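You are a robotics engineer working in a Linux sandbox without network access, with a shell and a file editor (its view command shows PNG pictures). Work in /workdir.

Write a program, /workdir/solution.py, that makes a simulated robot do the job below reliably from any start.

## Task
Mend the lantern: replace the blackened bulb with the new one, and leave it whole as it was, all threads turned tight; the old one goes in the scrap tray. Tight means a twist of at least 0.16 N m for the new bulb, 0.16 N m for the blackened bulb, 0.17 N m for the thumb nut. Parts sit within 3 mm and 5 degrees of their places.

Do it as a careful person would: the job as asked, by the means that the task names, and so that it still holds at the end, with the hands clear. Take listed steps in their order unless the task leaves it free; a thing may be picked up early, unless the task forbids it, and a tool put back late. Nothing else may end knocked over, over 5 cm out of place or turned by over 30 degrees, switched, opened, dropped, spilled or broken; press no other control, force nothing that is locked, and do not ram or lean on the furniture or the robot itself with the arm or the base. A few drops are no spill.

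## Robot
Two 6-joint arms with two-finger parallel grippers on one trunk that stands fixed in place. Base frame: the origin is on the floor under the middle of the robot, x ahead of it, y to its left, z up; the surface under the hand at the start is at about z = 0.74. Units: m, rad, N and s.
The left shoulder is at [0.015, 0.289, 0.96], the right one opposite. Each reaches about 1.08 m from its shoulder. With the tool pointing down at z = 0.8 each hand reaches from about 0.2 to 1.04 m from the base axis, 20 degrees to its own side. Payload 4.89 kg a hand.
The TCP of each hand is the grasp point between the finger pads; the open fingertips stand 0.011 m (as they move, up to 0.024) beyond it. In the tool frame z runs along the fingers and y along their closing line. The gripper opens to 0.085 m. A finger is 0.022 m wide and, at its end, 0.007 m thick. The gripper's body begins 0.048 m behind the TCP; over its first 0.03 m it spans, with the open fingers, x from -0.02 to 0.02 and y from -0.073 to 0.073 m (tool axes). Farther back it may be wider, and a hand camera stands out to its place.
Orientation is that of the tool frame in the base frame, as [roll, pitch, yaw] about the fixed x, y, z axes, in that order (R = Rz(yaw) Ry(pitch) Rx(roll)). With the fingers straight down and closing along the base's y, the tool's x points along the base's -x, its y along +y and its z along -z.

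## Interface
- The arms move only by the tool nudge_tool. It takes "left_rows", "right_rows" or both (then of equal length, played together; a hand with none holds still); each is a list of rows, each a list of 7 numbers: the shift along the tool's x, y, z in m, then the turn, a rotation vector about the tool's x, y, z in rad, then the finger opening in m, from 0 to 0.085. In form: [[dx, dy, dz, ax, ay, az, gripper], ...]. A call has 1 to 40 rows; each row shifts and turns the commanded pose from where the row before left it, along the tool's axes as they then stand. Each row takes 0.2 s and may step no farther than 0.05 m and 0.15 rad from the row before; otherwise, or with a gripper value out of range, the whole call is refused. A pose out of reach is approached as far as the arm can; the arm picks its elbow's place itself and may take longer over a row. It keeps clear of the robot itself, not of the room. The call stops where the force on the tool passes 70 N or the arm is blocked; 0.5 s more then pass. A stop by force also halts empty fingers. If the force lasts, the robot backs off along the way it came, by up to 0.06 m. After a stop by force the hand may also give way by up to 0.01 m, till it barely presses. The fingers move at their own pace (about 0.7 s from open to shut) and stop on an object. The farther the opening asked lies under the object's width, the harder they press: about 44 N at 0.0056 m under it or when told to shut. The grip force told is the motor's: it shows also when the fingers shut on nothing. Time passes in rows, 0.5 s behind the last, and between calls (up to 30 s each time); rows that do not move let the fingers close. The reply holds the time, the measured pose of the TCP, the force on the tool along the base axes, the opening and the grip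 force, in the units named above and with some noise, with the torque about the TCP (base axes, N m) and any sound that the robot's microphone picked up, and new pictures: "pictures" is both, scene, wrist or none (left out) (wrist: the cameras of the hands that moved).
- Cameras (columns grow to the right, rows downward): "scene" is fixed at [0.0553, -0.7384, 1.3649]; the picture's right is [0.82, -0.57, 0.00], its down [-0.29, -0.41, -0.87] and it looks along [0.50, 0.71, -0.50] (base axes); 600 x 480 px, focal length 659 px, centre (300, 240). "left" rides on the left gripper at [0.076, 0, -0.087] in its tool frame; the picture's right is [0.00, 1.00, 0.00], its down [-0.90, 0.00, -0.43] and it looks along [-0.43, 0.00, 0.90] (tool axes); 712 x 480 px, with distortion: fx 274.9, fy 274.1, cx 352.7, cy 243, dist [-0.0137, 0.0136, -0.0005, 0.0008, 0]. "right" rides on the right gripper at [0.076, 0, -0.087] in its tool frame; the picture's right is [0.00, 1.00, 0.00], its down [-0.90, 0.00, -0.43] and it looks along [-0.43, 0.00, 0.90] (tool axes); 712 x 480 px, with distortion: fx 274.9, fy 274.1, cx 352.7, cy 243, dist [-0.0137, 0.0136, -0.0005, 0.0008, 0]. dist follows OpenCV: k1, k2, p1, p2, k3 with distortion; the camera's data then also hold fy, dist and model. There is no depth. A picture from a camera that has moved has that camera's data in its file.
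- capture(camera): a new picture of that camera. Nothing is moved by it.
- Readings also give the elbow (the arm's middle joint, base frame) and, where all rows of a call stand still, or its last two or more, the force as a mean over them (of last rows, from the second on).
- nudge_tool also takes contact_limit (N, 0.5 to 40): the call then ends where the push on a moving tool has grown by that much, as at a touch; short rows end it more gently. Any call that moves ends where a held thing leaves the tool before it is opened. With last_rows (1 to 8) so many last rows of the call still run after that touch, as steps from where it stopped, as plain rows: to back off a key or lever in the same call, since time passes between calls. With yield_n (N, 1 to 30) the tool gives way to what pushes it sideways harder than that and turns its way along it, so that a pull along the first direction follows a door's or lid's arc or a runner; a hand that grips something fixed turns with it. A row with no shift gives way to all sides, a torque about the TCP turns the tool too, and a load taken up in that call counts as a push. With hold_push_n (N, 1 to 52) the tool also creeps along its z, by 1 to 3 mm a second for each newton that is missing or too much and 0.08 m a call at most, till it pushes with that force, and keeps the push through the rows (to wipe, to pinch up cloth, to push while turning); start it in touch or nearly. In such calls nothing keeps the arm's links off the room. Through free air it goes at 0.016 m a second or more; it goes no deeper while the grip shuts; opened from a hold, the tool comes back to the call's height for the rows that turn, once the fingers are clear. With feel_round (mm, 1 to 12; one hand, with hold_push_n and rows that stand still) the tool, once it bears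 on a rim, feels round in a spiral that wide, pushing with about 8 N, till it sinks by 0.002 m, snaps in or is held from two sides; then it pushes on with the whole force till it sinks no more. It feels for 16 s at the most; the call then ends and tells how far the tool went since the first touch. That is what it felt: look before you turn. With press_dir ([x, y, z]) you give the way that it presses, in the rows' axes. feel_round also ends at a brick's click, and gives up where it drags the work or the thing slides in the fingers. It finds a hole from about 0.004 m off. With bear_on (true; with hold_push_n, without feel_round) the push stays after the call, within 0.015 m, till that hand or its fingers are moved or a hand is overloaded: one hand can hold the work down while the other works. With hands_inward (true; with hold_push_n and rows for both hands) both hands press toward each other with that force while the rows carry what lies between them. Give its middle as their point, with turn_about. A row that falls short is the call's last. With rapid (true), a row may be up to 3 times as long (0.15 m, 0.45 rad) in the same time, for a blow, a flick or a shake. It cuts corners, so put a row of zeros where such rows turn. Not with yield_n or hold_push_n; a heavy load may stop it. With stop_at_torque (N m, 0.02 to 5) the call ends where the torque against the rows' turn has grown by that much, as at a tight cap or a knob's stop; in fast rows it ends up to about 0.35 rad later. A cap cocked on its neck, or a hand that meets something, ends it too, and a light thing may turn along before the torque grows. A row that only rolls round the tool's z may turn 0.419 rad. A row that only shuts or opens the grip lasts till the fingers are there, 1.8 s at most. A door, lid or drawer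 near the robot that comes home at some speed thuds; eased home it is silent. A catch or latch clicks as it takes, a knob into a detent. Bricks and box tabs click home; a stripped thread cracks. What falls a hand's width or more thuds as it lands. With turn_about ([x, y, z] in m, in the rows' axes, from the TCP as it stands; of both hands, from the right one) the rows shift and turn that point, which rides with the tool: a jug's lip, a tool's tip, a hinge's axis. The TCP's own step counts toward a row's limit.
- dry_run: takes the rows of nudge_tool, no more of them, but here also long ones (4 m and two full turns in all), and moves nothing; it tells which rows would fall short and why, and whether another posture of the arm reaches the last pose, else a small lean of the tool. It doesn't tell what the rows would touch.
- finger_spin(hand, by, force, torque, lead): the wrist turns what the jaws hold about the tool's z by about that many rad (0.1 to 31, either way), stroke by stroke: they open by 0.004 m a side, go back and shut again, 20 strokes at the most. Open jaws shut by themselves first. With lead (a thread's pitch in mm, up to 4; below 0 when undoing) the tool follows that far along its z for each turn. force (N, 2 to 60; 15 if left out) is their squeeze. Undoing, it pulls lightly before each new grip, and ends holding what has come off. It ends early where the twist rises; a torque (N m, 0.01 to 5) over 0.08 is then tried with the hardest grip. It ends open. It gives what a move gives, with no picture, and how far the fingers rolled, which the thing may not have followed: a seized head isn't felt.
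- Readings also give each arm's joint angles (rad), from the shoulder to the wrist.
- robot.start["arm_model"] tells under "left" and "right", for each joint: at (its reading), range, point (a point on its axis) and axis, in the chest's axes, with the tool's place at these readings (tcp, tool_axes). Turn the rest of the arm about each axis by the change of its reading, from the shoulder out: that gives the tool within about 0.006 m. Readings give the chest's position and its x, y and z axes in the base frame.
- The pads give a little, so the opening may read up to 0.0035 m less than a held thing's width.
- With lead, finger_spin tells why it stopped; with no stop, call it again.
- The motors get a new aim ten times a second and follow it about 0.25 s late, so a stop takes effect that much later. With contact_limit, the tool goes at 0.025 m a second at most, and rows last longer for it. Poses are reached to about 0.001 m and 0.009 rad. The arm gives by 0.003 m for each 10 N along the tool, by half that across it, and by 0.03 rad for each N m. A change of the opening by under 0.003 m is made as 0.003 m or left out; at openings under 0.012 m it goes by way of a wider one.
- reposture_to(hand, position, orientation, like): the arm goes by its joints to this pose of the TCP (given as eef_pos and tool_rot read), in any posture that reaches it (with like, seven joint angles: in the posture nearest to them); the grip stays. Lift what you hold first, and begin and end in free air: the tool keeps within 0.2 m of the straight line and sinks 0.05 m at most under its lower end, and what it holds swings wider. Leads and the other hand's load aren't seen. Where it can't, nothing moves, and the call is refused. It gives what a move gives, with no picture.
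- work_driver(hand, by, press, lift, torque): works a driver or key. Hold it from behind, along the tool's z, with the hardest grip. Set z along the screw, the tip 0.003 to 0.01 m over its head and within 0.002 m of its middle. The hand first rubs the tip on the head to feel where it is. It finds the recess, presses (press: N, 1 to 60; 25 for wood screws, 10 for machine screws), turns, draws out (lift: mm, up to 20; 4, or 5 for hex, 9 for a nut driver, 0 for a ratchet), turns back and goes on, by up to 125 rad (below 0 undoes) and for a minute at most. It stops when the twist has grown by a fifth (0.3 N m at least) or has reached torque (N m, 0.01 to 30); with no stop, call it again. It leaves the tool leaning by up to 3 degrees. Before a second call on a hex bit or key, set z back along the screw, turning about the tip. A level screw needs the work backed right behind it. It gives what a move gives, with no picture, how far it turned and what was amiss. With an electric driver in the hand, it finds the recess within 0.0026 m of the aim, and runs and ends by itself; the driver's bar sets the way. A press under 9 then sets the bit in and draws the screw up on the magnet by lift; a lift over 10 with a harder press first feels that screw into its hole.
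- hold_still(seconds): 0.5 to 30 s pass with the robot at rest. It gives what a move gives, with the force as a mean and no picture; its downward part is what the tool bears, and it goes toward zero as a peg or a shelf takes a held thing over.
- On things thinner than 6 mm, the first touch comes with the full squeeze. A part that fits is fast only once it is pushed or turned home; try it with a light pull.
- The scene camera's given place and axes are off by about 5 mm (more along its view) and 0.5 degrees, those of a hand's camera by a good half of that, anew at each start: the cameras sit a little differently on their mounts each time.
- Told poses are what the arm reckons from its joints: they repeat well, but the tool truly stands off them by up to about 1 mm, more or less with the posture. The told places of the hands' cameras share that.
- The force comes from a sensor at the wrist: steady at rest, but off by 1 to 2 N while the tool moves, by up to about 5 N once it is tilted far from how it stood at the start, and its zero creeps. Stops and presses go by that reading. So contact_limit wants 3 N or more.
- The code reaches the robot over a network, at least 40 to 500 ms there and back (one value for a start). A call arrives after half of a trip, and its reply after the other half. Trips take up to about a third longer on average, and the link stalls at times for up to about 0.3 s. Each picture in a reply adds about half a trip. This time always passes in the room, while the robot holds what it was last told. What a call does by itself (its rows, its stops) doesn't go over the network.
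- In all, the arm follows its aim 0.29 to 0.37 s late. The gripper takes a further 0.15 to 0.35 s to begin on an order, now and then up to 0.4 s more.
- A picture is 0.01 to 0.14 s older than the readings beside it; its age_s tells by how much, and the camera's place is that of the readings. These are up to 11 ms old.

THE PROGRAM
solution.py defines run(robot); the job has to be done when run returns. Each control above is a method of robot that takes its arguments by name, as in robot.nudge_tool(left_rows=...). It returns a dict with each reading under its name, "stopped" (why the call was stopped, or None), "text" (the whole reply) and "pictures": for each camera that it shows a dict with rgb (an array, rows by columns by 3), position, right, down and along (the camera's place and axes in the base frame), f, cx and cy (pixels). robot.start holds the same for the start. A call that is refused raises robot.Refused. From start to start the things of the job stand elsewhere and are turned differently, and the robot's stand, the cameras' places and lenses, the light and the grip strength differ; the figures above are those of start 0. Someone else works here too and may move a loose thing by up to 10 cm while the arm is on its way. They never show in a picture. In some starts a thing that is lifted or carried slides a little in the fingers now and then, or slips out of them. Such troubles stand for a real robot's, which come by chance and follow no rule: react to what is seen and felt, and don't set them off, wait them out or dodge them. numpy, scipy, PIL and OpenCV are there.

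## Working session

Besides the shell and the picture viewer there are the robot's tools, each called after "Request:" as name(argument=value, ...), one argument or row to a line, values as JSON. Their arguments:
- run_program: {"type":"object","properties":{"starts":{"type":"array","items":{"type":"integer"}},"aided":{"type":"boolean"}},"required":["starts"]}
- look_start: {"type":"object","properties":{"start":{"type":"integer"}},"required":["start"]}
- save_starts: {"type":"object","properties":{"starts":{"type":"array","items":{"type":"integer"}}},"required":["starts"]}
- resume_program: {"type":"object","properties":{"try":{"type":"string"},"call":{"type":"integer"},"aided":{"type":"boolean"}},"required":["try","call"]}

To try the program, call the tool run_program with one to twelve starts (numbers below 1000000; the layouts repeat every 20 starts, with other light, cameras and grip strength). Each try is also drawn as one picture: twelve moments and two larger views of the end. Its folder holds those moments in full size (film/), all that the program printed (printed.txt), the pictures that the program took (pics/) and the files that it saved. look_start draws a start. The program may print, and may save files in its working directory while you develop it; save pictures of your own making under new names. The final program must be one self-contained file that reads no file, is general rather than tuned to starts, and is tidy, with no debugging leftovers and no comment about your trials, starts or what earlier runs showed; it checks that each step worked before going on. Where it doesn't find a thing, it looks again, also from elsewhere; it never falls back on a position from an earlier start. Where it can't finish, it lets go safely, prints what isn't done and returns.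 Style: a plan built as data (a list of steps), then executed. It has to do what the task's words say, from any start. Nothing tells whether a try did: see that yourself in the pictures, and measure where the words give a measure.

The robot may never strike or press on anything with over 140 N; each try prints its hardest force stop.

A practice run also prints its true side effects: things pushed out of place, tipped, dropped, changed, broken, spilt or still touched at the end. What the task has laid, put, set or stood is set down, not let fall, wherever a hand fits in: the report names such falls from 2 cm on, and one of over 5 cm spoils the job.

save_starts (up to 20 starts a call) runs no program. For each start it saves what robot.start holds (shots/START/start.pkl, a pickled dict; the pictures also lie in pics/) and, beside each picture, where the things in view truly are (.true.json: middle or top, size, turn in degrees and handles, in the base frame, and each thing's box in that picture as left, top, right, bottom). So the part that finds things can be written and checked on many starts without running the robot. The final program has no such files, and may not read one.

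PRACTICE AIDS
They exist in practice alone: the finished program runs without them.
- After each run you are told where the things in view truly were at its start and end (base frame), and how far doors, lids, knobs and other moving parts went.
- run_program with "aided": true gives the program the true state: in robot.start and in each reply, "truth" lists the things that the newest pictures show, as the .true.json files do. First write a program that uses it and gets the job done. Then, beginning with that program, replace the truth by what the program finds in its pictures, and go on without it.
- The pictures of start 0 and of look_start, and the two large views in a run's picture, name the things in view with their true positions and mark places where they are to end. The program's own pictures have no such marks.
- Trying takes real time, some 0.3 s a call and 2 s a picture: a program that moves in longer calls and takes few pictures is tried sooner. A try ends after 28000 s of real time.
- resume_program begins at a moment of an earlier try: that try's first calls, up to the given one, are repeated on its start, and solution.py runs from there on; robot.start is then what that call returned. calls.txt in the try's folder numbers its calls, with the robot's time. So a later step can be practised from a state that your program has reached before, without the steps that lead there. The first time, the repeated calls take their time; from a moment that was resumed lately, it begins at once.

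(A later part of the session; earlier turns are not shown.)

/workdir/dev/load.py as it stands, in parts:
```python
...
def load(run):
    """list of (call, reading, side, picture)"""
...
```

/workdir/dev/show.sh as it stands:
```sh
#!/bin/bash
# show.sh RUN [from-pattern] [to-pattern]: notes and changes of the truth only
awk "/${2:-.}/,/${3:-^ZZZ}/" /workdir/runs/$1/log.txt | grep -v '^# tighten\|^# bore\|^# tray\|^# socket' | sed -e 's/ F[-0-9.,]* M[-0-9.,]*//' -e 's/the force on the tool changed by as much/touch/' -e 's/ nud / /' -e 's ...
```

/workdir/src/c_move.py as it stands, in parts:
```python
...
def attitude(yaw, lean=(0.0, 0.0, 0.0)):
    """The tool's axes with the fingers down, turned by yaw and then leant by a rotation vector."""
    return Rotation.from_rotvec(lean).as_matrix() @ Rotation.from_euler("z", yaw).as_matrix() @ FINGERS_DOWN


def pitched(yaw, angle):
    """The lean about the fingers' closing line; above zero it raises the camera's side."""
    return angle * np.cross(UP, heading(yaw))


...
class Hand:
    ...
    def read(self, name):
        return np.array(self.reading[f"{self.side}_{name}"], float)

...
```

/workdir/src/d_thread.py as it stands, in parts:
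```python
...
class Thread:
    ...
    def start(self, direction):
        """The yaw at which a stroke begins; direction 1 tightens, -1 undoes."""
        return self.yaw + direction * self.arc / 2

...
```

Request:
resume_program(
  try="014_start23",
  call=309,
  aided=true,
)

```text
start 23: the program ran to its end; ended at 1291 s after 331 calls; force stops 0; side effects: none; picture: runs/018_start23/film.png
truly, at the start (base frame, m): caged glass middle [0.613, -0.06, 0.824], turned -90.0 degrees; new bulb middle [0.479, 0.027, 0.781], turned -80.0 degrees; thumb nut middle [0.613, 0.002, 0.782], turned -90.0 degrees; thumb nut middle [0.613, -0.122, 0.782], turned -90.0 degrees; blackened bulb middle [0.613, -0.06, 0.807], turned -90.0 degrees; scrap tray top [0.578, -0.23, 0.744], turned 90.0 degrees; socket lid middle [0.722, 0.245, 0.794], turned to -0.0 degrees (shut 0.0, open 115.0); brown mailer right inner wall middle [0.543, 0.267, 0.741], turned to 0.0 degrees (shut 90.0, open 0.0); brown mailer right wall top middle [0.543, 0.304, 0.741], turned to 0.0 degrees (shut 90.0, open 0.0); bulb holder middle [0.484, -0.002, 0.75], turned -80.0 degrees; scrap tray middle [0.578, -0.23, 0.757], turned -90.0 degrees; green sample socket middle [0.718, 0.245, 0.768], turned -90.0 degrees; brown mailer right outer wall middle [0.543, 0.342, 0.741], turned to -0.0 degrees (shut 90.0, open 0.0); brown mailer right front ear middle [0.456, 0.356, 0.741], turned to -0.0 degrees (shut 90.0, open 0.0); green bus bar middle [0.638, -0.355, 0.747], turned 0.0 degrees; brown mailer right back ear middle [0.63, 0.356, 0.741], turned to 0.0 degrees (shut 90.0, open 0.0)
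truly, at the end (base frame, m): caged glass middle [0.645, 0.161, 0.775], turned -177.0 degrees; new bulb middle [0.613, -0.06, 0.807], turned 80.0 degrees; thumb nut middle [0.437, 0.1, 0.747], turned 126.0 degrees; thumb nut middle [0.45, -0.244, 0.747], turned 20.0 degrees; blackened bulb middle [0.575, -0.229, 0.781], turned 79.0 degrees; scrap tray top [0.578, -0.23, 0.744], turned 90.0 degrees; bulb holder middle [0.484, -0.002, 0.75], turned -80.0 degrees; scrap tray middle [0.578, -0.23, 0.757], turned -90.0 degrees; brown mailer left front ear middle [0.456, 0.584, 0.741], turned to -0.0 degrees (shut 90.0, open 0.0); brown mailer left outer wall middle [0.543, 0.598, 0.741], turned to -0.0 degrees (shut 90.0, open 0.0); brown mailer left wall top middle [0.543, 0.636, 0.741], turned to 0.0 degrees (shut 90.0, open 0.0); brown mailer front wall middle [0.455, 0.47, 0.741], turned to 0.0 degrees (shut 90.0, open 0.0); brown mailer left inner wall middle [0.543, 0.673, 0.741], turned to 0.0 degrees (shut 90.0, open 0.0); brown mailer middle [0.543, 0.47, 0.741], turned -90.0 degrees; brown mailer left back ear middle [0.63, 0.584, 0.741], turned to 0.0 degrees (shut 90.0, open 0.0); brown mailer back wall middle [0.632, 0.47, 0.741], turned to -0.0 degrees (shut 90.0, open 0.0)
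truly, parts that move: socket lid turns from 0 (shut) to 115 (open) degrees: -0 at the start, -0 to -0 on the way, -0 at the end; brown mailer right inner wall turns from 90 (shut) to 0 (open) degrees: 0 at the start, 0 to 0 on the way, 0 at the end; brown mailer right wall top turns from 90 (shut) to 0 (open) degrees: 0 at the start, 0 to 0 on the way, 0 at the end; brown mailer right outer wall turns from 90 (shut) to 0 (open) degrees: -0 at the start, -0 to -0 on the way, -0 at the end; brown mailer right front ear turns from 90 (shut) to 0 (open) degrees: -0 at the start, -0 to -0 on the way, -0 at the end; brown mailer right back ear turns from 90 (shut) to 0 (open) degrees: 0 at the start, 0 to 0 on the way, 0 at the end; brown mailer back wall turns from 90 (shut) to 0 (open) degrees: -0 at the start, -0 to -0 on the way, -0 at the end; brown mailer front wall turns from 90 (shut) to 0 (open) degrees: 0 at the start, 0 to 0 on the way, 0 at the end
old True
Trying to cage: stopped in row 6 (right hand): the arm was blocked (forearm on something outside); the commanded pose is now the measured one
Trying to cage: stopped in row 6 (right hand): the arm was blocked (forearm on something outside); the commanded pose is now the measured one
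Trying to cage: stopped in row 6 (right hand): the arm was blocked (forearm on something outside); the commanded pose is now the measured one
cage False
nut0 True
nut1 True
new True
```

```bash
cd /workdir; dev/show.sh 018_start23 'STEP cage' 'STEP new' | grep -v '^# free 1.0' | head -90; dev/show.sh 018_start23 'STEP new' | grep '^#' | head -24
```

```text
# STEP cage
# pose [478.875 112.875 776.136] 0.74 95 -160 [0.918 0.904 0.872 0.901]
# free 0.603
# grip 0.030 Grip(position=array([0.477, 0.112, 0.779]), yaw=(0.349), pitch=(-0.349), turn=(1.396), opening=0.085)
54 t714 477.8,111.9,780.5 y0.35 w0.065 g40.3 C(467,109,774,-72,96)
55 t716 contact=12 478.2,112.1,810.1 y0.35 w0.065 g40.9 C(468,109,803,-72,96)
# open spot [0.641 0.148 0.74 ] -1.570 -0.018
56 t720 477.4,112.1,981.2 y0.35 w0.065 g41.0 C(467,109,974,-72,96)
57 t722 477.4,112.5,981.4 y0.35 w0.065 g40.1 C(466,109,979,-66,76)
58 t726 642.1,147.2,981.4 y-1.57 w0.065 g40.6 C(642,160,978,-176,76)
59 t728 640.6,147.7,896.0 y-1.58 w0.065 g39.7 C(641,156,905,-165,16)
60 t734 contact=4 651.1,153.5,816.1 y-1.55 w0.065 g40.3 STOP the arm was blocked (forearm on somethin C(651,162,826,-165,16)
# TROUBLE cage : stopped in row 6 (right hand): the arm was blocked (forearm on something outside); the commanded pose is now the measured o
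62 t738 contact=12 650.4,153.4,845.8 y-1.55 w0.065 g40.1 C(651,162,855,-165,16)
63 t740 650.7,152.8,981.0 y-1.55 w0.065 g40.0 C(651,161,990,-165,16)
64 t742 649.7,153.3,981.6 y-1.57 w0.065 g41.0 C(650,166,979,-176,76)
65 t743 641.9,148.0,980.8 y-1.57 w0.065 g40.2 C(642,161,978,-176,76)
66 t745 642.1,148.3,895.8 y-1.57 w0.065 g40.5 C(642,161,893,-176,76)
67 t750 contact=4 641.6,148.5,793.1 y-1.57 w0.065 g40.7 STOP touch C(642,161,790,-176,77)
68 t752 contact=4 641.7,148.6,792.9 y-1.57 w0.065 g40.0 STOP touch
69 t753 641.5,148.5,793.1 y-1.58 w0.083 g0.3 C(632,166,774,179,95)
70 t754 641.3,148.2,842.9 y-1.58 w0.083 g0.0 C(621,167,775,179,95)
# STEP cage
# pose [618.075 153.65 776.136] 0.74 95 85 [0.795 0.843 0.774]
# free 0.576
# grip 0.005 Grip(position=array([0.618, 0.154, 0.779]), yaw=(-1.658), pitch=(-0.349), turn=(1.396), opening=0.085)
88 t792 617.7,153.9,779.6 y-1.66 w0.066 g40.6 C(619,166,774,177,95)
89 t794 contact=12 618.3,153.8,809.1 y-1.66 w0.066 g40.3 C(619,166,804,178,95)
# open spot [0.641 0.148 0.74 ] -1.570 -0.025
90 t797 618.2,154.3,981.3 y-1.66 w0.066 g40.0 C(619,167,976,178,95)
91 t798 618.4,155.5,981.1 y-1.66 w0.066 g40.5 C(620,169,980,168,76)
92 t799 641.2,147.9,981.3 y-1.57 w0.066 g40.4 C(641,161,981,172,75)
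93 t802 641.5,147.2,896.0 y-1.57 w0.066 g40.3 C(641,154,907,154,15)
94 t808 contact=4 651.7,152.9,815.7 y-1.53 w0.066 g40.0 STOP the arm was blocked (forearm on somethin C(651,160,827,154,15)
# TROUBLE cage : stopped in row 6 (right hand): the arm was blocked (forearm on something outside); the commanded pose is now the measured o
96 t811 contact=12 651.4,152.9,845.5 y-1.53 w0.066 g40.9 C(651,160,856,154,15)
97 t813 651.4,152.9,981.5 y-1.53 w0.066 g40.7 C(651,160,993,154,15)
98 t816 651.5,152.8,981.4 y-1.55 w0.066 g39.9 C(651,166,981,174,75)
99 t816 641.1,147.8,980.1 y-1.57 w0.066 g40.5 C(641,161,979,173,75)
100 t818 641.6,147.7,896.5 y-1.57 w0.066 g40.5 C(642,161,896,173,76)
101 t824 contact=4 641.4,148.0,791.8 y-1.57 w0.066 g40.6 STOP touch C(641,162,791,173,76)
102 t825 contact=4 641.5,148.2,791.4 y-1.57 w0.066 g40.6 STOP touch C(641,162,790,174,77)
103 t826 641.6,148.3,791.8 y-1.57 w0.085 g0.0 C(644,164,775,-178,95)
104 t828 641.4,148.1,841.4 y-1.57 w0.085 g0.1 C(642,164,775,-178,95)
# STEP cage
# pose [641.375 152.2 776.136] 0.74 95 90 [0.879 0.844 0.766 0.869]
# free 0.560
# grip 0.007 Grip(position=array([0.641, 0.153, 0.779]), yaw=(-1.570), pitch=(-0.349), turn=(1.396), opening=0.085)
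120 t861 641.3,153.0,779.4 y-1.57 w0.066 g40.4 C(641,164,774,-178,95)
121 t863 contact=12 641.8,153.2,809.0 y-1.57 w0.066 g40.9 C(642,164,804,-178,95)
# open spot [0.641 0.148 0.74 ] -1.570 -0.026
122 t866 642.1,153.6,980.9 y-1.57 w0.066 g40.3 C(642,164,976,-178,95)
123 t868 641.8,153.8,981.6 y-1.57 w0.066 g40.9 C(642,165,980,173,75)
124 t868 641.4,148.1,980.4 y-1.57 w0.066 g40.8 C(641,160,979,172,75)
125 t871 641.4,147.5,897.1 y-1.56 w0.066 g40.2 C(641,154,906,155,15)
126 t877 contact=4 650.3,152.3,815.3 y-1.53 w0.066 g41.1 STOP the arm was blocked (forearm on somethin C(650,159,825,154,15)
# TROUBLE cage : stopped in row 6 (right hand): the arm was blocked (forearm on something outside); the commanded pose is now the measured o
127 t878 650.3,152.3,815.2 y-1.53 w0.066 g40.8 C(650,159,824,154,15)
128 t880 contact=12 650.6,152.7,845.3 y-1.53 w0.066 g40.4 C(650,160,855,154,15)
129 t882 651.1,152.5,981.5 y-1.53 w0.066 g39.9 C(651,159,991,154,15)
130 t885 651.6,152.0,981.3 y-1.55 w0.066 g40.1 C(651,164,980,174,75)
131 t886 640.3,147.9,980.6 y-1.57 w0.066 g40.6 C(641,159,979,172,75)
132 t888 641.5,148.2,896.8 y-1.57 w0.066 g40.3 C(642,160,895,173,75)
133 t893 contact=4 641.7,147.5,792.4 y-1.57 w0.066 g40.8 STOP touch C(642,159,791,173,76)
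134 t894 contact=4 641.7,147.6,792.3 y-1.57 w0.066 g39.8 STOP touch
135 t895 641.8,147.7,792.4 y-1.57 w0.085 g0.0 C(646,161,775,-177,95)
136 t897 641.7,147.6,842.7 y-1.57 w0.085 g0.0 C(645,161,775,-177,95)
# STEP nut0
# pose [431.35 -81.65 749.75] 0.74 0 -180 [0.955 0.920 0.929 0.917]
# free 0.815
# grip 0.038 Grip(position=array([ 0.430, -0.081, 0.768]), yaw=(0.0), pitch=-0.0, turn=0.0, opening=0.041)
154 t935 431.1,-81.5,768.5 y0.00 w0.023 g41.0 n(431,-81,747,36,1)
155 t937 contact=12 431.6,-81.2,798.7 y0.00 w0.023 g40.4 n(432,-81,777,36,1)
# open spot [0.437 0.1 0.74 ] 1.570 -0.025
156 t939 430.6,-81.6,927.5 y0.00 w0.023 g40.7 n(431,-82,906,36,1)
157 t942 437.4,100.3,928.4 y1.57 w0.023 g40.3 n(437,101,907,126,0)
158 t944 436.8,100.8,801.2 y1.57 w0.023 g40.7 n(437,101,780,126,1)
159 t947 contact=4 437.5,99.8,768.4 y1.57 w0.023 g40.3 STOP touch n(437,100,747,126,1)
160 t948 contact=4 437.4,99.8,768.4 y1.57 w0.023 g40.5 STOP touch
161 t950 437.4,99.8,768.3 y1.57 w0.042 g0.0 n(437,100,747,126,0)
# pose [437.056 100.35 749.75 ] 0.74 0 -180 [0.954 0.934 0.901 0.931 ]
# stands thumb nut [ 0.019 -0.126 14. ]
# STEP nut1
# pose [ 468.831 -172.056 749.75 ] 0.74 0 -180 [0.955 0.919 0.914 0.863 ]
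# grip 0.023 Grip(position=array([ 0.465, -0.170, 0.768]), yaw=-0.463, pitch=-0.157, turn=0.628, opening=0.041)
190 t1006 465.6,-169.9,768.1 y-0.47 w0.023 g40.8 n(470,-172,749,-99,36)
191 t1008 contact=12 465.3,-169.9,798.2 y-0.47 w0.023 g40.7 n(469,-172,779,-99,36)
# open spot [ 0.449 -0.236 0.74 ] 1.570 -0.031
192 t1010 466.1,-169.9,928.2 y-0.47 w0.023 g40.7 n(471,-172,909,-99,36)
193 t1011 466.3,-169.8,928.6 y-0.47 w0.023 g41.1 n(468,-171,909,-97,27) SLtilt36->27
# STEP new
# spot new bulb [ 0.421 -0.128 ] 0.0
# pose [466.937 -83.062 762.486] 0.74 180 -180 [0.936 0.931 0.798]
# free 0.841
# grip 0.014 Grip(position=array([ 0.465, -0.087, 0.774]), yaw=(1.308), pitch=-0.349, turn=1.396, opening=0.063)
# open spot [ 0.533 -0.128 0.74 ] 1.570 -0.026
# pose [ 533.237 -121.265 762.864] 0.74 77 -90 [0.908 0.895 0.894 0.796]
# free 0.894
# grip 0.021 Grip(position=array([ 0.533, -0.125, 0.774]), yaw=(1.570), pitch=(-0.335), turn=(1.343), opening=0.063)
# open spot [ 0.533 -0.128 0.74 ] 1.570 -0.030
# pose [ 533.847 -137.343 791.5 ] 0.74 0 -180 [0.910 0.831 0.860 0.744 ]
# free 0.934
# stands new bulb [-0.173 -0.851 50.845]
# globe [ 0.571 -0.362 0.952]
# held bulb [ 0.992 -0.041 7.059]
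# inserted [ 0.263 0.618 11.133]
# start_thread 0.009 0.000 True
# tight -0.000 0.03 0.03
```

View /workdir/runs/018_start23/film.png

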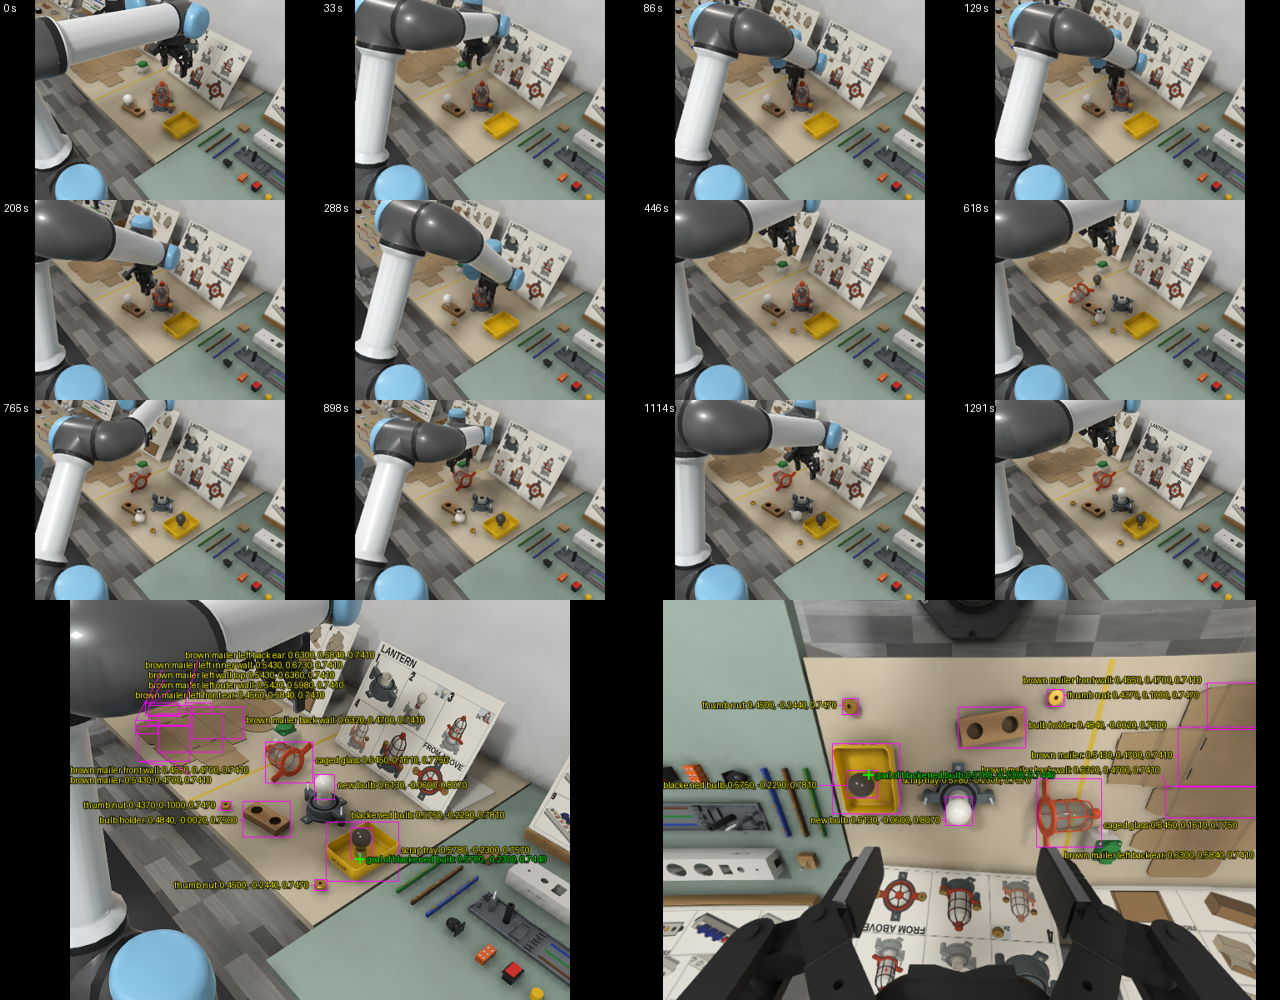

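```bash
cd /workdir; cat > dev/t20.py <<'E'
exec(open('/workdir/dev/load.py').read())
st=pickle.load(open('shots/3/start.pkl','rb'))
def fk(side,q):
    m=st['arm_model'][side]; P=np.array(m['point']+[m['tcp']],float); A=np.array(m['axis'],float); T=np.array(m['tool_axes']).T
    for i in range(7):
        if i==2: continue
        R=Rotation.from_rotvec(A[i]*(q[i]-m['at'][i])).as_matrix()
        P[i+1:]=(P[i+1:]-P[i])@R.T+P[i]; A[i+1:]=A[i+1:]@R.T; T=R@T
    return P+[0,0,0.96],A,T
def ik(side,p,ax):
    m=st['arm_model'][side]
    def f(q):
        P,A,T=fk(side,q); return np.concatenate([P[-1]-p,0.3*(T[:,2]-ax[:,2]),[q[2],q[6]*1e-3]])
    return least_squares(f,m['at']).x
np.set_printoptions(precision=3)
for side in ('left','right'):
    m=st['arm_model'][side]; print(side,m['at'],m['axis'][1],[(round(float((np.array(p)-m['point'][0])@m['axis'][1]),3)) for p in m['point']])
for side,p,yaw in (('right',(0.651,0.153,0.816),-1.55),('left',(0.5368,-0.0114,0.7618),-1.57),('left',(0.753,0.288,0.7616),1.57),('right',(0.533,-0.128,0.79),1.57)):
    ax=attitude(yaw,pitched(yaw,math.radians(60))); q=ik(side,np.array(p),ax); P,A,T=fk(side,q); print(side,q,'\n',P[3:].tolist().__repr__()[:0],np.round(P[3:],3).tolist(),A[5])
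E
python dev/t20.py; grep -n '^6[0-2] ' runs/018_start23/log.txt | cut -c1-150
```

```text
left [0.27698, 0.16005, 0.0, 1.73538, 1.8963, 1.57027, 0.27698] [0.2735, 0.9619, 0.0] [0.0, -0.138, -0.138, -0.007, -0.007, -0.134, -0.134]
right [0.02409, 0.12113, 0.0, 1.66417, 1.7846, 1.57062, 0.02374] [-0.0241, 0.9997, 0.0] [0.0, 0.138, 0.138, 0.007, 0.007, 0.134, 0.134]
right [ 0.355  0.985 -0.     1.486  2.988  0.613 -0.   ] 
  [[0.39, -0.29, 1.195], [0.618, -0.206, 0.888], [0.574, -0.087, 0.888], [0.654, 0.03, 0.887], [0.651, 0.153, 0.816]] [-0.815 -0.302 -0.494]
left [ 0.762  1.109  0.     0.967  1.201  2.247 -0.   ] 
  [[0.33, 0.152, 1.149], [0.578, -0.085, 0.96], [0.491, -0.177, 0.96], [0.537, -0.134, 0.833], [0.537, -0.011, 0.762]] [ 0.464 -0.443 -0.768]
left [-0.305  0.908  0.     1.506  1.934  0.599  0.   ] 
  [[0.382, 0.514, 1.222], [0.63, 0.592, 0.929], [0.668, 0.471, 0.929], [0.753, 0.411, 0.833], [0.753, 0.288, 0.762]] [ 0.846  0.266 -0.462]
right [ 0.619  0.836 -0.     1.47   1.518  2.353  0.   ] 
  [[0.313, -0.231, 1.245], [0.549, -0.063, 0.982], [0.476, 0.041, 0.982], [0.533, -0.005, 0.861], [0.533, -0.128, 0.79]] [-0.574 -0.409  0.709]
74:60 t734 nud contact=4 651.1,153.5,816.1 y-1.55 F1.6,-2.8,1.8 M-0.42,0.14,0.22 w0.0651 g40.3 STOP the arm was blocked (forearm on somethin C(651,162
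76:61 t736 nud  651.0,153.5,816.0 y-1.55 F2.0,-2.7,2.0 M-0.46,0.17,0.28 w0.0651 g40.3 
77:62 t738 nud contact=12 650.4,153.4,845.8 y-1.55 F2.0,-2.2,2.3 M-0.57,0.16,0.28 w0.0651 g40.1  C(651,162,855,-165,16)
```

```bash
cd /workdir; wc -l src/*.py; cat dev/build.sh
```

```text
   92 src/a_head.py
  451 src/b_see.py
  174 src/c_move.py
  132 src/d_thread.py
  155 src/e_layout.py
  507 src/f_job.py
 1511 total
#!/bin/bash
cd /workdir
if [ "$1" = dev ]; then cat src/[a-z]_*.py dev/rec.py $2 > solution.py
else cat src/[a-z]_*.py | grep -v '#dev$' > solution.py; fi
python -c "import ast;ast.parse(open('solution.py').read())" && wc -l solution.py
```

```bash
cd /workdir; cat src/a_head.py src/e_layout.py
```

```text
"""Mend the lantern: nuts off, cage off, change the bulb, cage on, nuts on.

One arm does the whole job and sees with its own hand camera. All lengths are in
metres, angles in radians, and places in the robot's base frame.
"""
import math
from dataclasses import dataclass

import cv2
import numpy as np
from scipy import ndimage
from scipy.optimize import least_squares
from scipy.spatial.transform import Rotation

# Sizes of the things.
BENCH = 0.74
NUT_RADIUS, NUT_BORE, NUT_HEAD, NUT_HEIGHT = 0.012, 0.0033, 0.0085, 0.014
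KNOB_RADIUS = 0.011
CAGE_HEIGHT, EAR_THICKNESS, EAR_REACH = 0.108, 0.005, 0.062
GLOBE_RADIUS, GLOBE_OVER_FOOT = 0.0225, 0.0515

# Heights on the whole lantern.
CAGE_SEAT = BENCH + 0.030
NUT_TOP = CAGE_SEAT + EAR_THICKNESS + NUT_HEIGHT
KNOB_TOP = CAGE_SEAT + CAGE_HEIGHT
SOCKET_TOP = CAGE_SEAT + 0.02
GLOBE_IN_SOCKET = CAGE_SEAT + GLOBE_OVER_FOOT
TRAY_FLOOR, TRAY_RIM, HOLDER_TOP = BENCH + 0.004, BENCH + 0.034, BENCH + 0.02

# Each colour's shades: log(R/G) and log(B/G) against the bench's, their spreads, and the least brightness.
COLOURS = {
    "bench": [(0.0, 0.0, 0.05, 0.07, 0.40)],
    "tape": [(0.04, -0.32, 0.06, 0.32, 0.50)],
    "red": [(0.86, -0.35, 0.35, 0.45, 0.08), (0.45, -0.02, 0.20, 0.17, 0.45)],
    "brass": [(0.20, -0.78, 0.17, 0.36, 0.12), (0.05, -0.40, 0.15, 0.30, 1.35)],
    "yellow": [(0.17, -1.45, 0.17, 0.50, 0.20), (0.20, -2.80, 0.25, 1.20, 0.20)],
    "white": [(-0.07, 0.11, 0.06, 0.08, 0.55)],
    "dark": [(0.06, 0.06, 0.16, 0.18, 0.05)],
}
# Channel mixes that show one colour and hide its neighbours; they place an edge without bias.
MIXES = {"red": (1.0, -1.0, 0.0), "brass": (-0.28, 1.63, -1.35), "white": (-1.0, 0.0, 1.0),
         "light": (0.5, 0.5, 0.0), "dark": (-0.5, -0.5, 0.0)}

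UP = np.array([0.0, 0.0, 1.0])


@dataclass(frozen=True)
class Shape:
    """How a round part looks and lies."""
    colour: str
    outline: tuple  # pairs of height over its foot and radius
    rests: tuple    # the tilts, in degrees, at which it lies still
    waist: float    # the height on its axis at which it is taken when it has fallen over
    radius: float   # at the waist


BULB_OUTLINE = ((0.0, 0.006), (0.004, 0.0125), (0.022, 0.0135)) + tuple(
    (GLOBE_OVER_FOOT + GLOBE_RADIUS * math.sin(angle), GLOBE_RADIUS * math.cos(angle))
    for angle in np.radians([-40, -15, 10, 35, 60, 88]))
NUT = Shape("brass", ((0.0, 0.006), (0.0055, 0.006), (0.0055, NUT_RADIUS), (NUT_HEIGHT, NUT_RADIUS)),
            (0, 36, 90, 180), NUT_HEIGHT - NUT_HEAD / 2, NUT_RADIUS)
CAGE = Shape("red", ((0.0, 0.039), (0.005, 0.039), (0.005, 0.034), (0.068, 0.034), (0.086, 0.024),
                     (0.093, KNOB_RADIUS), (CAGE_HEIGHT, KNOB_RADIUS)), (0, 25, 95), 0.042, 0.034)
NEW_BULB = Shape("white", BULB_OUTLINE, (0, 77, 180), GLOBE_OVER_FOOT, GLOBE_RADIUS)
OLD_BULB = Shape("dark", BULB_OUTLINE, (0, 77, 180), GLOBE_OVER_FOOT, GLOBE_RADIUS)


class Trouble(Exception):
    """A step did not work out."""


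def at(place, z):
    """The point at height z over a place."""
    return np.array([place[0], place[1], z], float)


def heading(angle):
    return np.array([math.cos(angle), math.sin(angle), 0.0])


def apart(a, b):
    """Distance between two places, seen from above."""
    return math.hypot(a[0] - b[0], a[1] - b[1])


def wrap(angle, period=2 * math.pi):
    return (angle + period / 2) % period - period / 2


def across(left, right):
    """The yaw at which the fingers close along the line between two places."""
    return math.atan2(right[0] - left[0], left[1] - right[1])


# ---------------------------------------------------------------- the work place

NUT_GRIP = 0.0125    # of the TCP over a nut's top
KNOB_GRIP = 0.013    # over the knob's top
GLOBE_GRIP = 0.0075  # over the middle of a globe
CLEAR = KNOB_TOP + 0.05
REACH = 0.86         # of an arm from its pivot, seen from above
MOST_YAW = math.radians(121)
YAWS = np.radians(np.arange(-120, 121, 15))
BACK_LEAN, MOST_TURN = math.radians(20), math.radians(80)


@dataclass
class Part:
    """A loose part: how the hand holds it, and where it is."""
    name: str
    shape: Shape
    width: float
    opening: float
    reach: float              # from the TCP down to its foot
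    over: float = CLEAR       # the TCP's height for carrying it
    place: np.ndarray = None  # of its foot, as far as that is known
    stands: bool = False      # whether it was left standing there, off the lantern
    spot: np.ndarray = None   # where it is to be set down
    yaw: float = 0.0          # of the hand at that spot
    blocked: tuple = ()       # yaws at which the fingers met something beside it

    def dislike(self, yaw):
        """What speaks against taking the part at a yaw, in the measure of crowding."""
        return 0.003 * abs(yaw) + (abs(yaw) > MOST_YAW) + sum(0.05 * math.cos(yaw - met) ** 8 for met in self.blocked)


@dataclass
class Grip:
    """A way to take a part by its waist; turn is how far the hand can then raise the part's top."""
    position: np.ndarray
    yaw: float
    pitch: float
    turn: float
    opening: float


class Layout:
    """What is known about the things on the bench, and the room that they leave."""

    def __init__(self, centre):
        self.centre, self.turn = centre, 0.0
        self.studs, self.socket, self.bench, self.tray, self.pivot = [], None, None, None, None
        self.nuts = [Part("thumb nut", NUT, 0.024, 0.04, NUT_GRIP + NUT_HEIGHT, BENCH + 0.12) for _ in range(2)]
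        self.cage = Part("cage", CAGE, 0.021, 0.045, KNOB_GRIP + CAGE_HEIGHT, KNOB_TOP + KNOB_GRIP + 0.09)
        self.old_bulb = Part("blackened bulb", OLD_BULB, 0.044, 0.062, GLOBE_GRIP + GLOBE_OVER_FOOT)
        self.new_bulb = Part("new bulb", NEW_BULB, 0.044, 0.062, GLOBE_GRIP + GLOBE_OVER_FOOT)
        self.parts = [self.cage, *self.nuts, self.old_bulb, self.new_bulb]

    def place_lantern(self, left, right, knob):
        """Place the threads and the fitted parts from the tops of the two nuts and the knob."""
        self.centre, self.turn = at((left + right + knob) / 3, BENCH), across(left, right)
        ear = EAR_REACH * heading(self.turn + math.pi / 2)
        self.studs = [Thread("thumb nut", at(self.centre + side * ear, NUT_TOP + NUT_GRIP),
                             self.turn - side * math.pi / 2, arc=1.25, pitch=0.001, run=0.006, width=0.024,
                             opening=0.033) for side in (1, -1)]
        self.socket = Thread("bulb", at(self.centre, GLOBE_IN_SOCKET + GLOBE_GRIP), self.turn,
                             arc=2.4, pitch=0.0036, run=0.009, width=0.044, opening=0.058)
        self.cage.place = self.old_bulb.place = at(self.centre, CAGE_SEAT)
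        for nut, stud in zip(self.nuts, self.studs):
            nut.place = stud.axis - nut.reach * UP

    def others(self, part):
        return [other for other in self.parts if other is not part and other.place is not None]

    def overreach(self, places):
        """How far places lie beyond the reach of the arm at work."""
        return np.maximum(np.linalg.norm((places - self.pivot)[..., :2], axis=-1) - REACH, 0)

    def crowding(self, part, position, yaw, opening, pitch=0.0):
        """By how much the hand, at work on a part, comes too near to other things; position may be many."""
        posts = [(*self.centre[:2], 0.04, SOCKET_TOP)] + [(*stud.axis[:2], NUT_RADIUS, NUT_TOP) for stud in self.studs]
        posts = np.array(posts + [(*other.place[:2], radius, other.place[2] + height)
                                  for other in self.others(part) for height, radius in other.shape.outline])
        balls, radii = hand_balls(attitude(yaw, pitched(yaw, pitch)), opening)
        balls = position[..., None, :] + balls
        aside = np.linalg.norm(balls[..., None, :2] - posts[:, :2], axis=-1) - posts[:, 2]
        to_posts = np.maximum(aside, balls[..., 2:] - posts[:, 3]).min(-1)
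        to_clutter = np.maximum(self.bench.room_at(balls), balls[..., 2] - TRAY_RIM)
        to_leaflet = (balls - self.centre - [0.07, 0, 0]) @ [-0.86, 0, 0.51]
        return sum(weight * np.maximum(radii + 0.012 - gap, 0).sum(-1)
                   for weight, gap in ((1.0, to_posts), (0.5, to_clutter), (0.1, to_leaflet)))

    def free_yaw(self, part, place):
        """The yaw near zero at which the hand has room to hold a part upright at a place."""
        position = place + part.reach * UP
        return min(YAWS, key=lambda yaw: self.crowding(part, position, yaw, part.opening) + part.dislike(yaw))

    def choose_spot(self, part):
        """Choose bare bench near the lantern to stand a part on, and the hand's yaw there."""
        bench = self.bench
        spots, away = bench.points.reshape(-1, 3), bench.distance(self.centre)
        far = 0.3 * np.maximum(bench.points[..., 0] - self.centre[0], 0) + self.overreach(bench.points + [0.04, 0, 0])
        if part is self.cage:
            choices = []
            for yaw in np.radians([0, 30, -30, 60, -60, 90]):
                ear = EAR_REACH * heading(self.turn + yaw + math.pi / 2)
                at_ears = np.minimum(bench.room_at(bench.points + ear), bench.room_at(bench.points - ear))
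                room = np.minimum(bench.room - 0.042, at_ears - 0.014)
                score = np.minimum(room, 0.025) - 0.1 * away - far - 0.004 * abs(yaw) - (room < 0.008)
                choices.append((score.max(), spots[score.argmax()], self.turn + yaw, ear))
            _, part.spot, part.yaw, ear = max(choices, key=lambda choice: choice[0])
            for offset, radius in ((0, 0.055), (ear, 0.015), (-ear, 0.015)):
                bench.reserve(part.spot + offset, radius)
        else:
            way = bench.distance(self.centre if part.place is None else part.place)
            score = np.minimum(bench.room, 0.045) - 0.08 * way - far - (bench.room < 0.028) - (away < 0.135)
            part.spot = spots[score.argmax()]
            part.yaw = self.free_yaw(part, part.spot)
        note("spot", part.name, part.spot[:2], round(part.yaw, 2))  #dev

    def choose_open_spot(self, part, pitch, opening):
        """Choose a spot with room for a fallen part and for the hand, which leans sideways there."""
        spots = self.bench.points[::3, ::3].reshape(-1, 3)
        room = self.bench.room_at(spots) - (EAR_REACH + 0.01 if part is self.cage else part.shape.radius)
        for other in self.others(part):
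            room = np.minimum(room, np.linalg.norm((spots - other.place)[:, :2], axis=1) - 0.08)
        cost = 0.05 * np.linalg.norm((spots - part.place)[:, :2], axis=1) - np.minimum(room, 0.035) + (room < 0.01)
        position = spots + (part.shape.waist + 0.008) * UP
        costs = {yaw: cost + self.crowding(part, position, yaw, opening, pitch)
                 + 5 * self.overreach(spots + 0.25 * math.sin(max(pitch, 0)) * heading(yaw))
                 for yaw in (math.pi / 2, -math.pi / 2)}
        part.yaw = min(costs, key=lambda yaw: costs[yaw].min())
        part.spot = spots[costs[part.yaw].argmin()]
        note("open spot", part.spot, part.yaw, costs[part.yaw].min())  #dev

    def choose_grip(self, part, pose, to_turn):
        """The best way to take a part as it lies.

        The fingers had best close square to its axis. To raise its top, the camera has to be on that side.
        """
        radius = part.shape.radius
        opening, length = min(WIDE_OPEN, 2 * radius + 0.018), finger_length(2 * radius)
        choices = []
        for yaw in [*YAWS, wrap(pose.heading), wrap(pose.heading + math.pi)]:
            off = 0.0 if pose.tilt in (0, math.pi) else wrap(yaw + math.pi - pose.heading)
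            for turn in {0.0, min(pose.tilt, MOST_TURN) * (to_turn and abs(off) < 0.01)}:
                pitch = -BACK_LEAN * turn / MOST_TURN
                along = attitude(yaw, pitched(yaw, pitch))[:, 2]
                tips = pose.waist + 0.35 * radius * along
                tips[2] = max(tips[2], pose.floor + 0.0012 + FINGER_WIDTH / 2 * abs(math.sin(pitch)))
                grip = Grip(tips - length * along, yaw, pitch, turn, opening)
                cost = (self.crowding(part, grip.position, yaw, opening, pitch) + part.dislike(yaw)
                        + 0.012 * (abs(math.sin(off)) > 0.01) + 0.015 * (turn == 0))
                choices.append((cost, grip))
        cost, grip = min(choices, key=lambda choice: choice[0])
        note("grip", cost, grip)  #dev
        return grip
```

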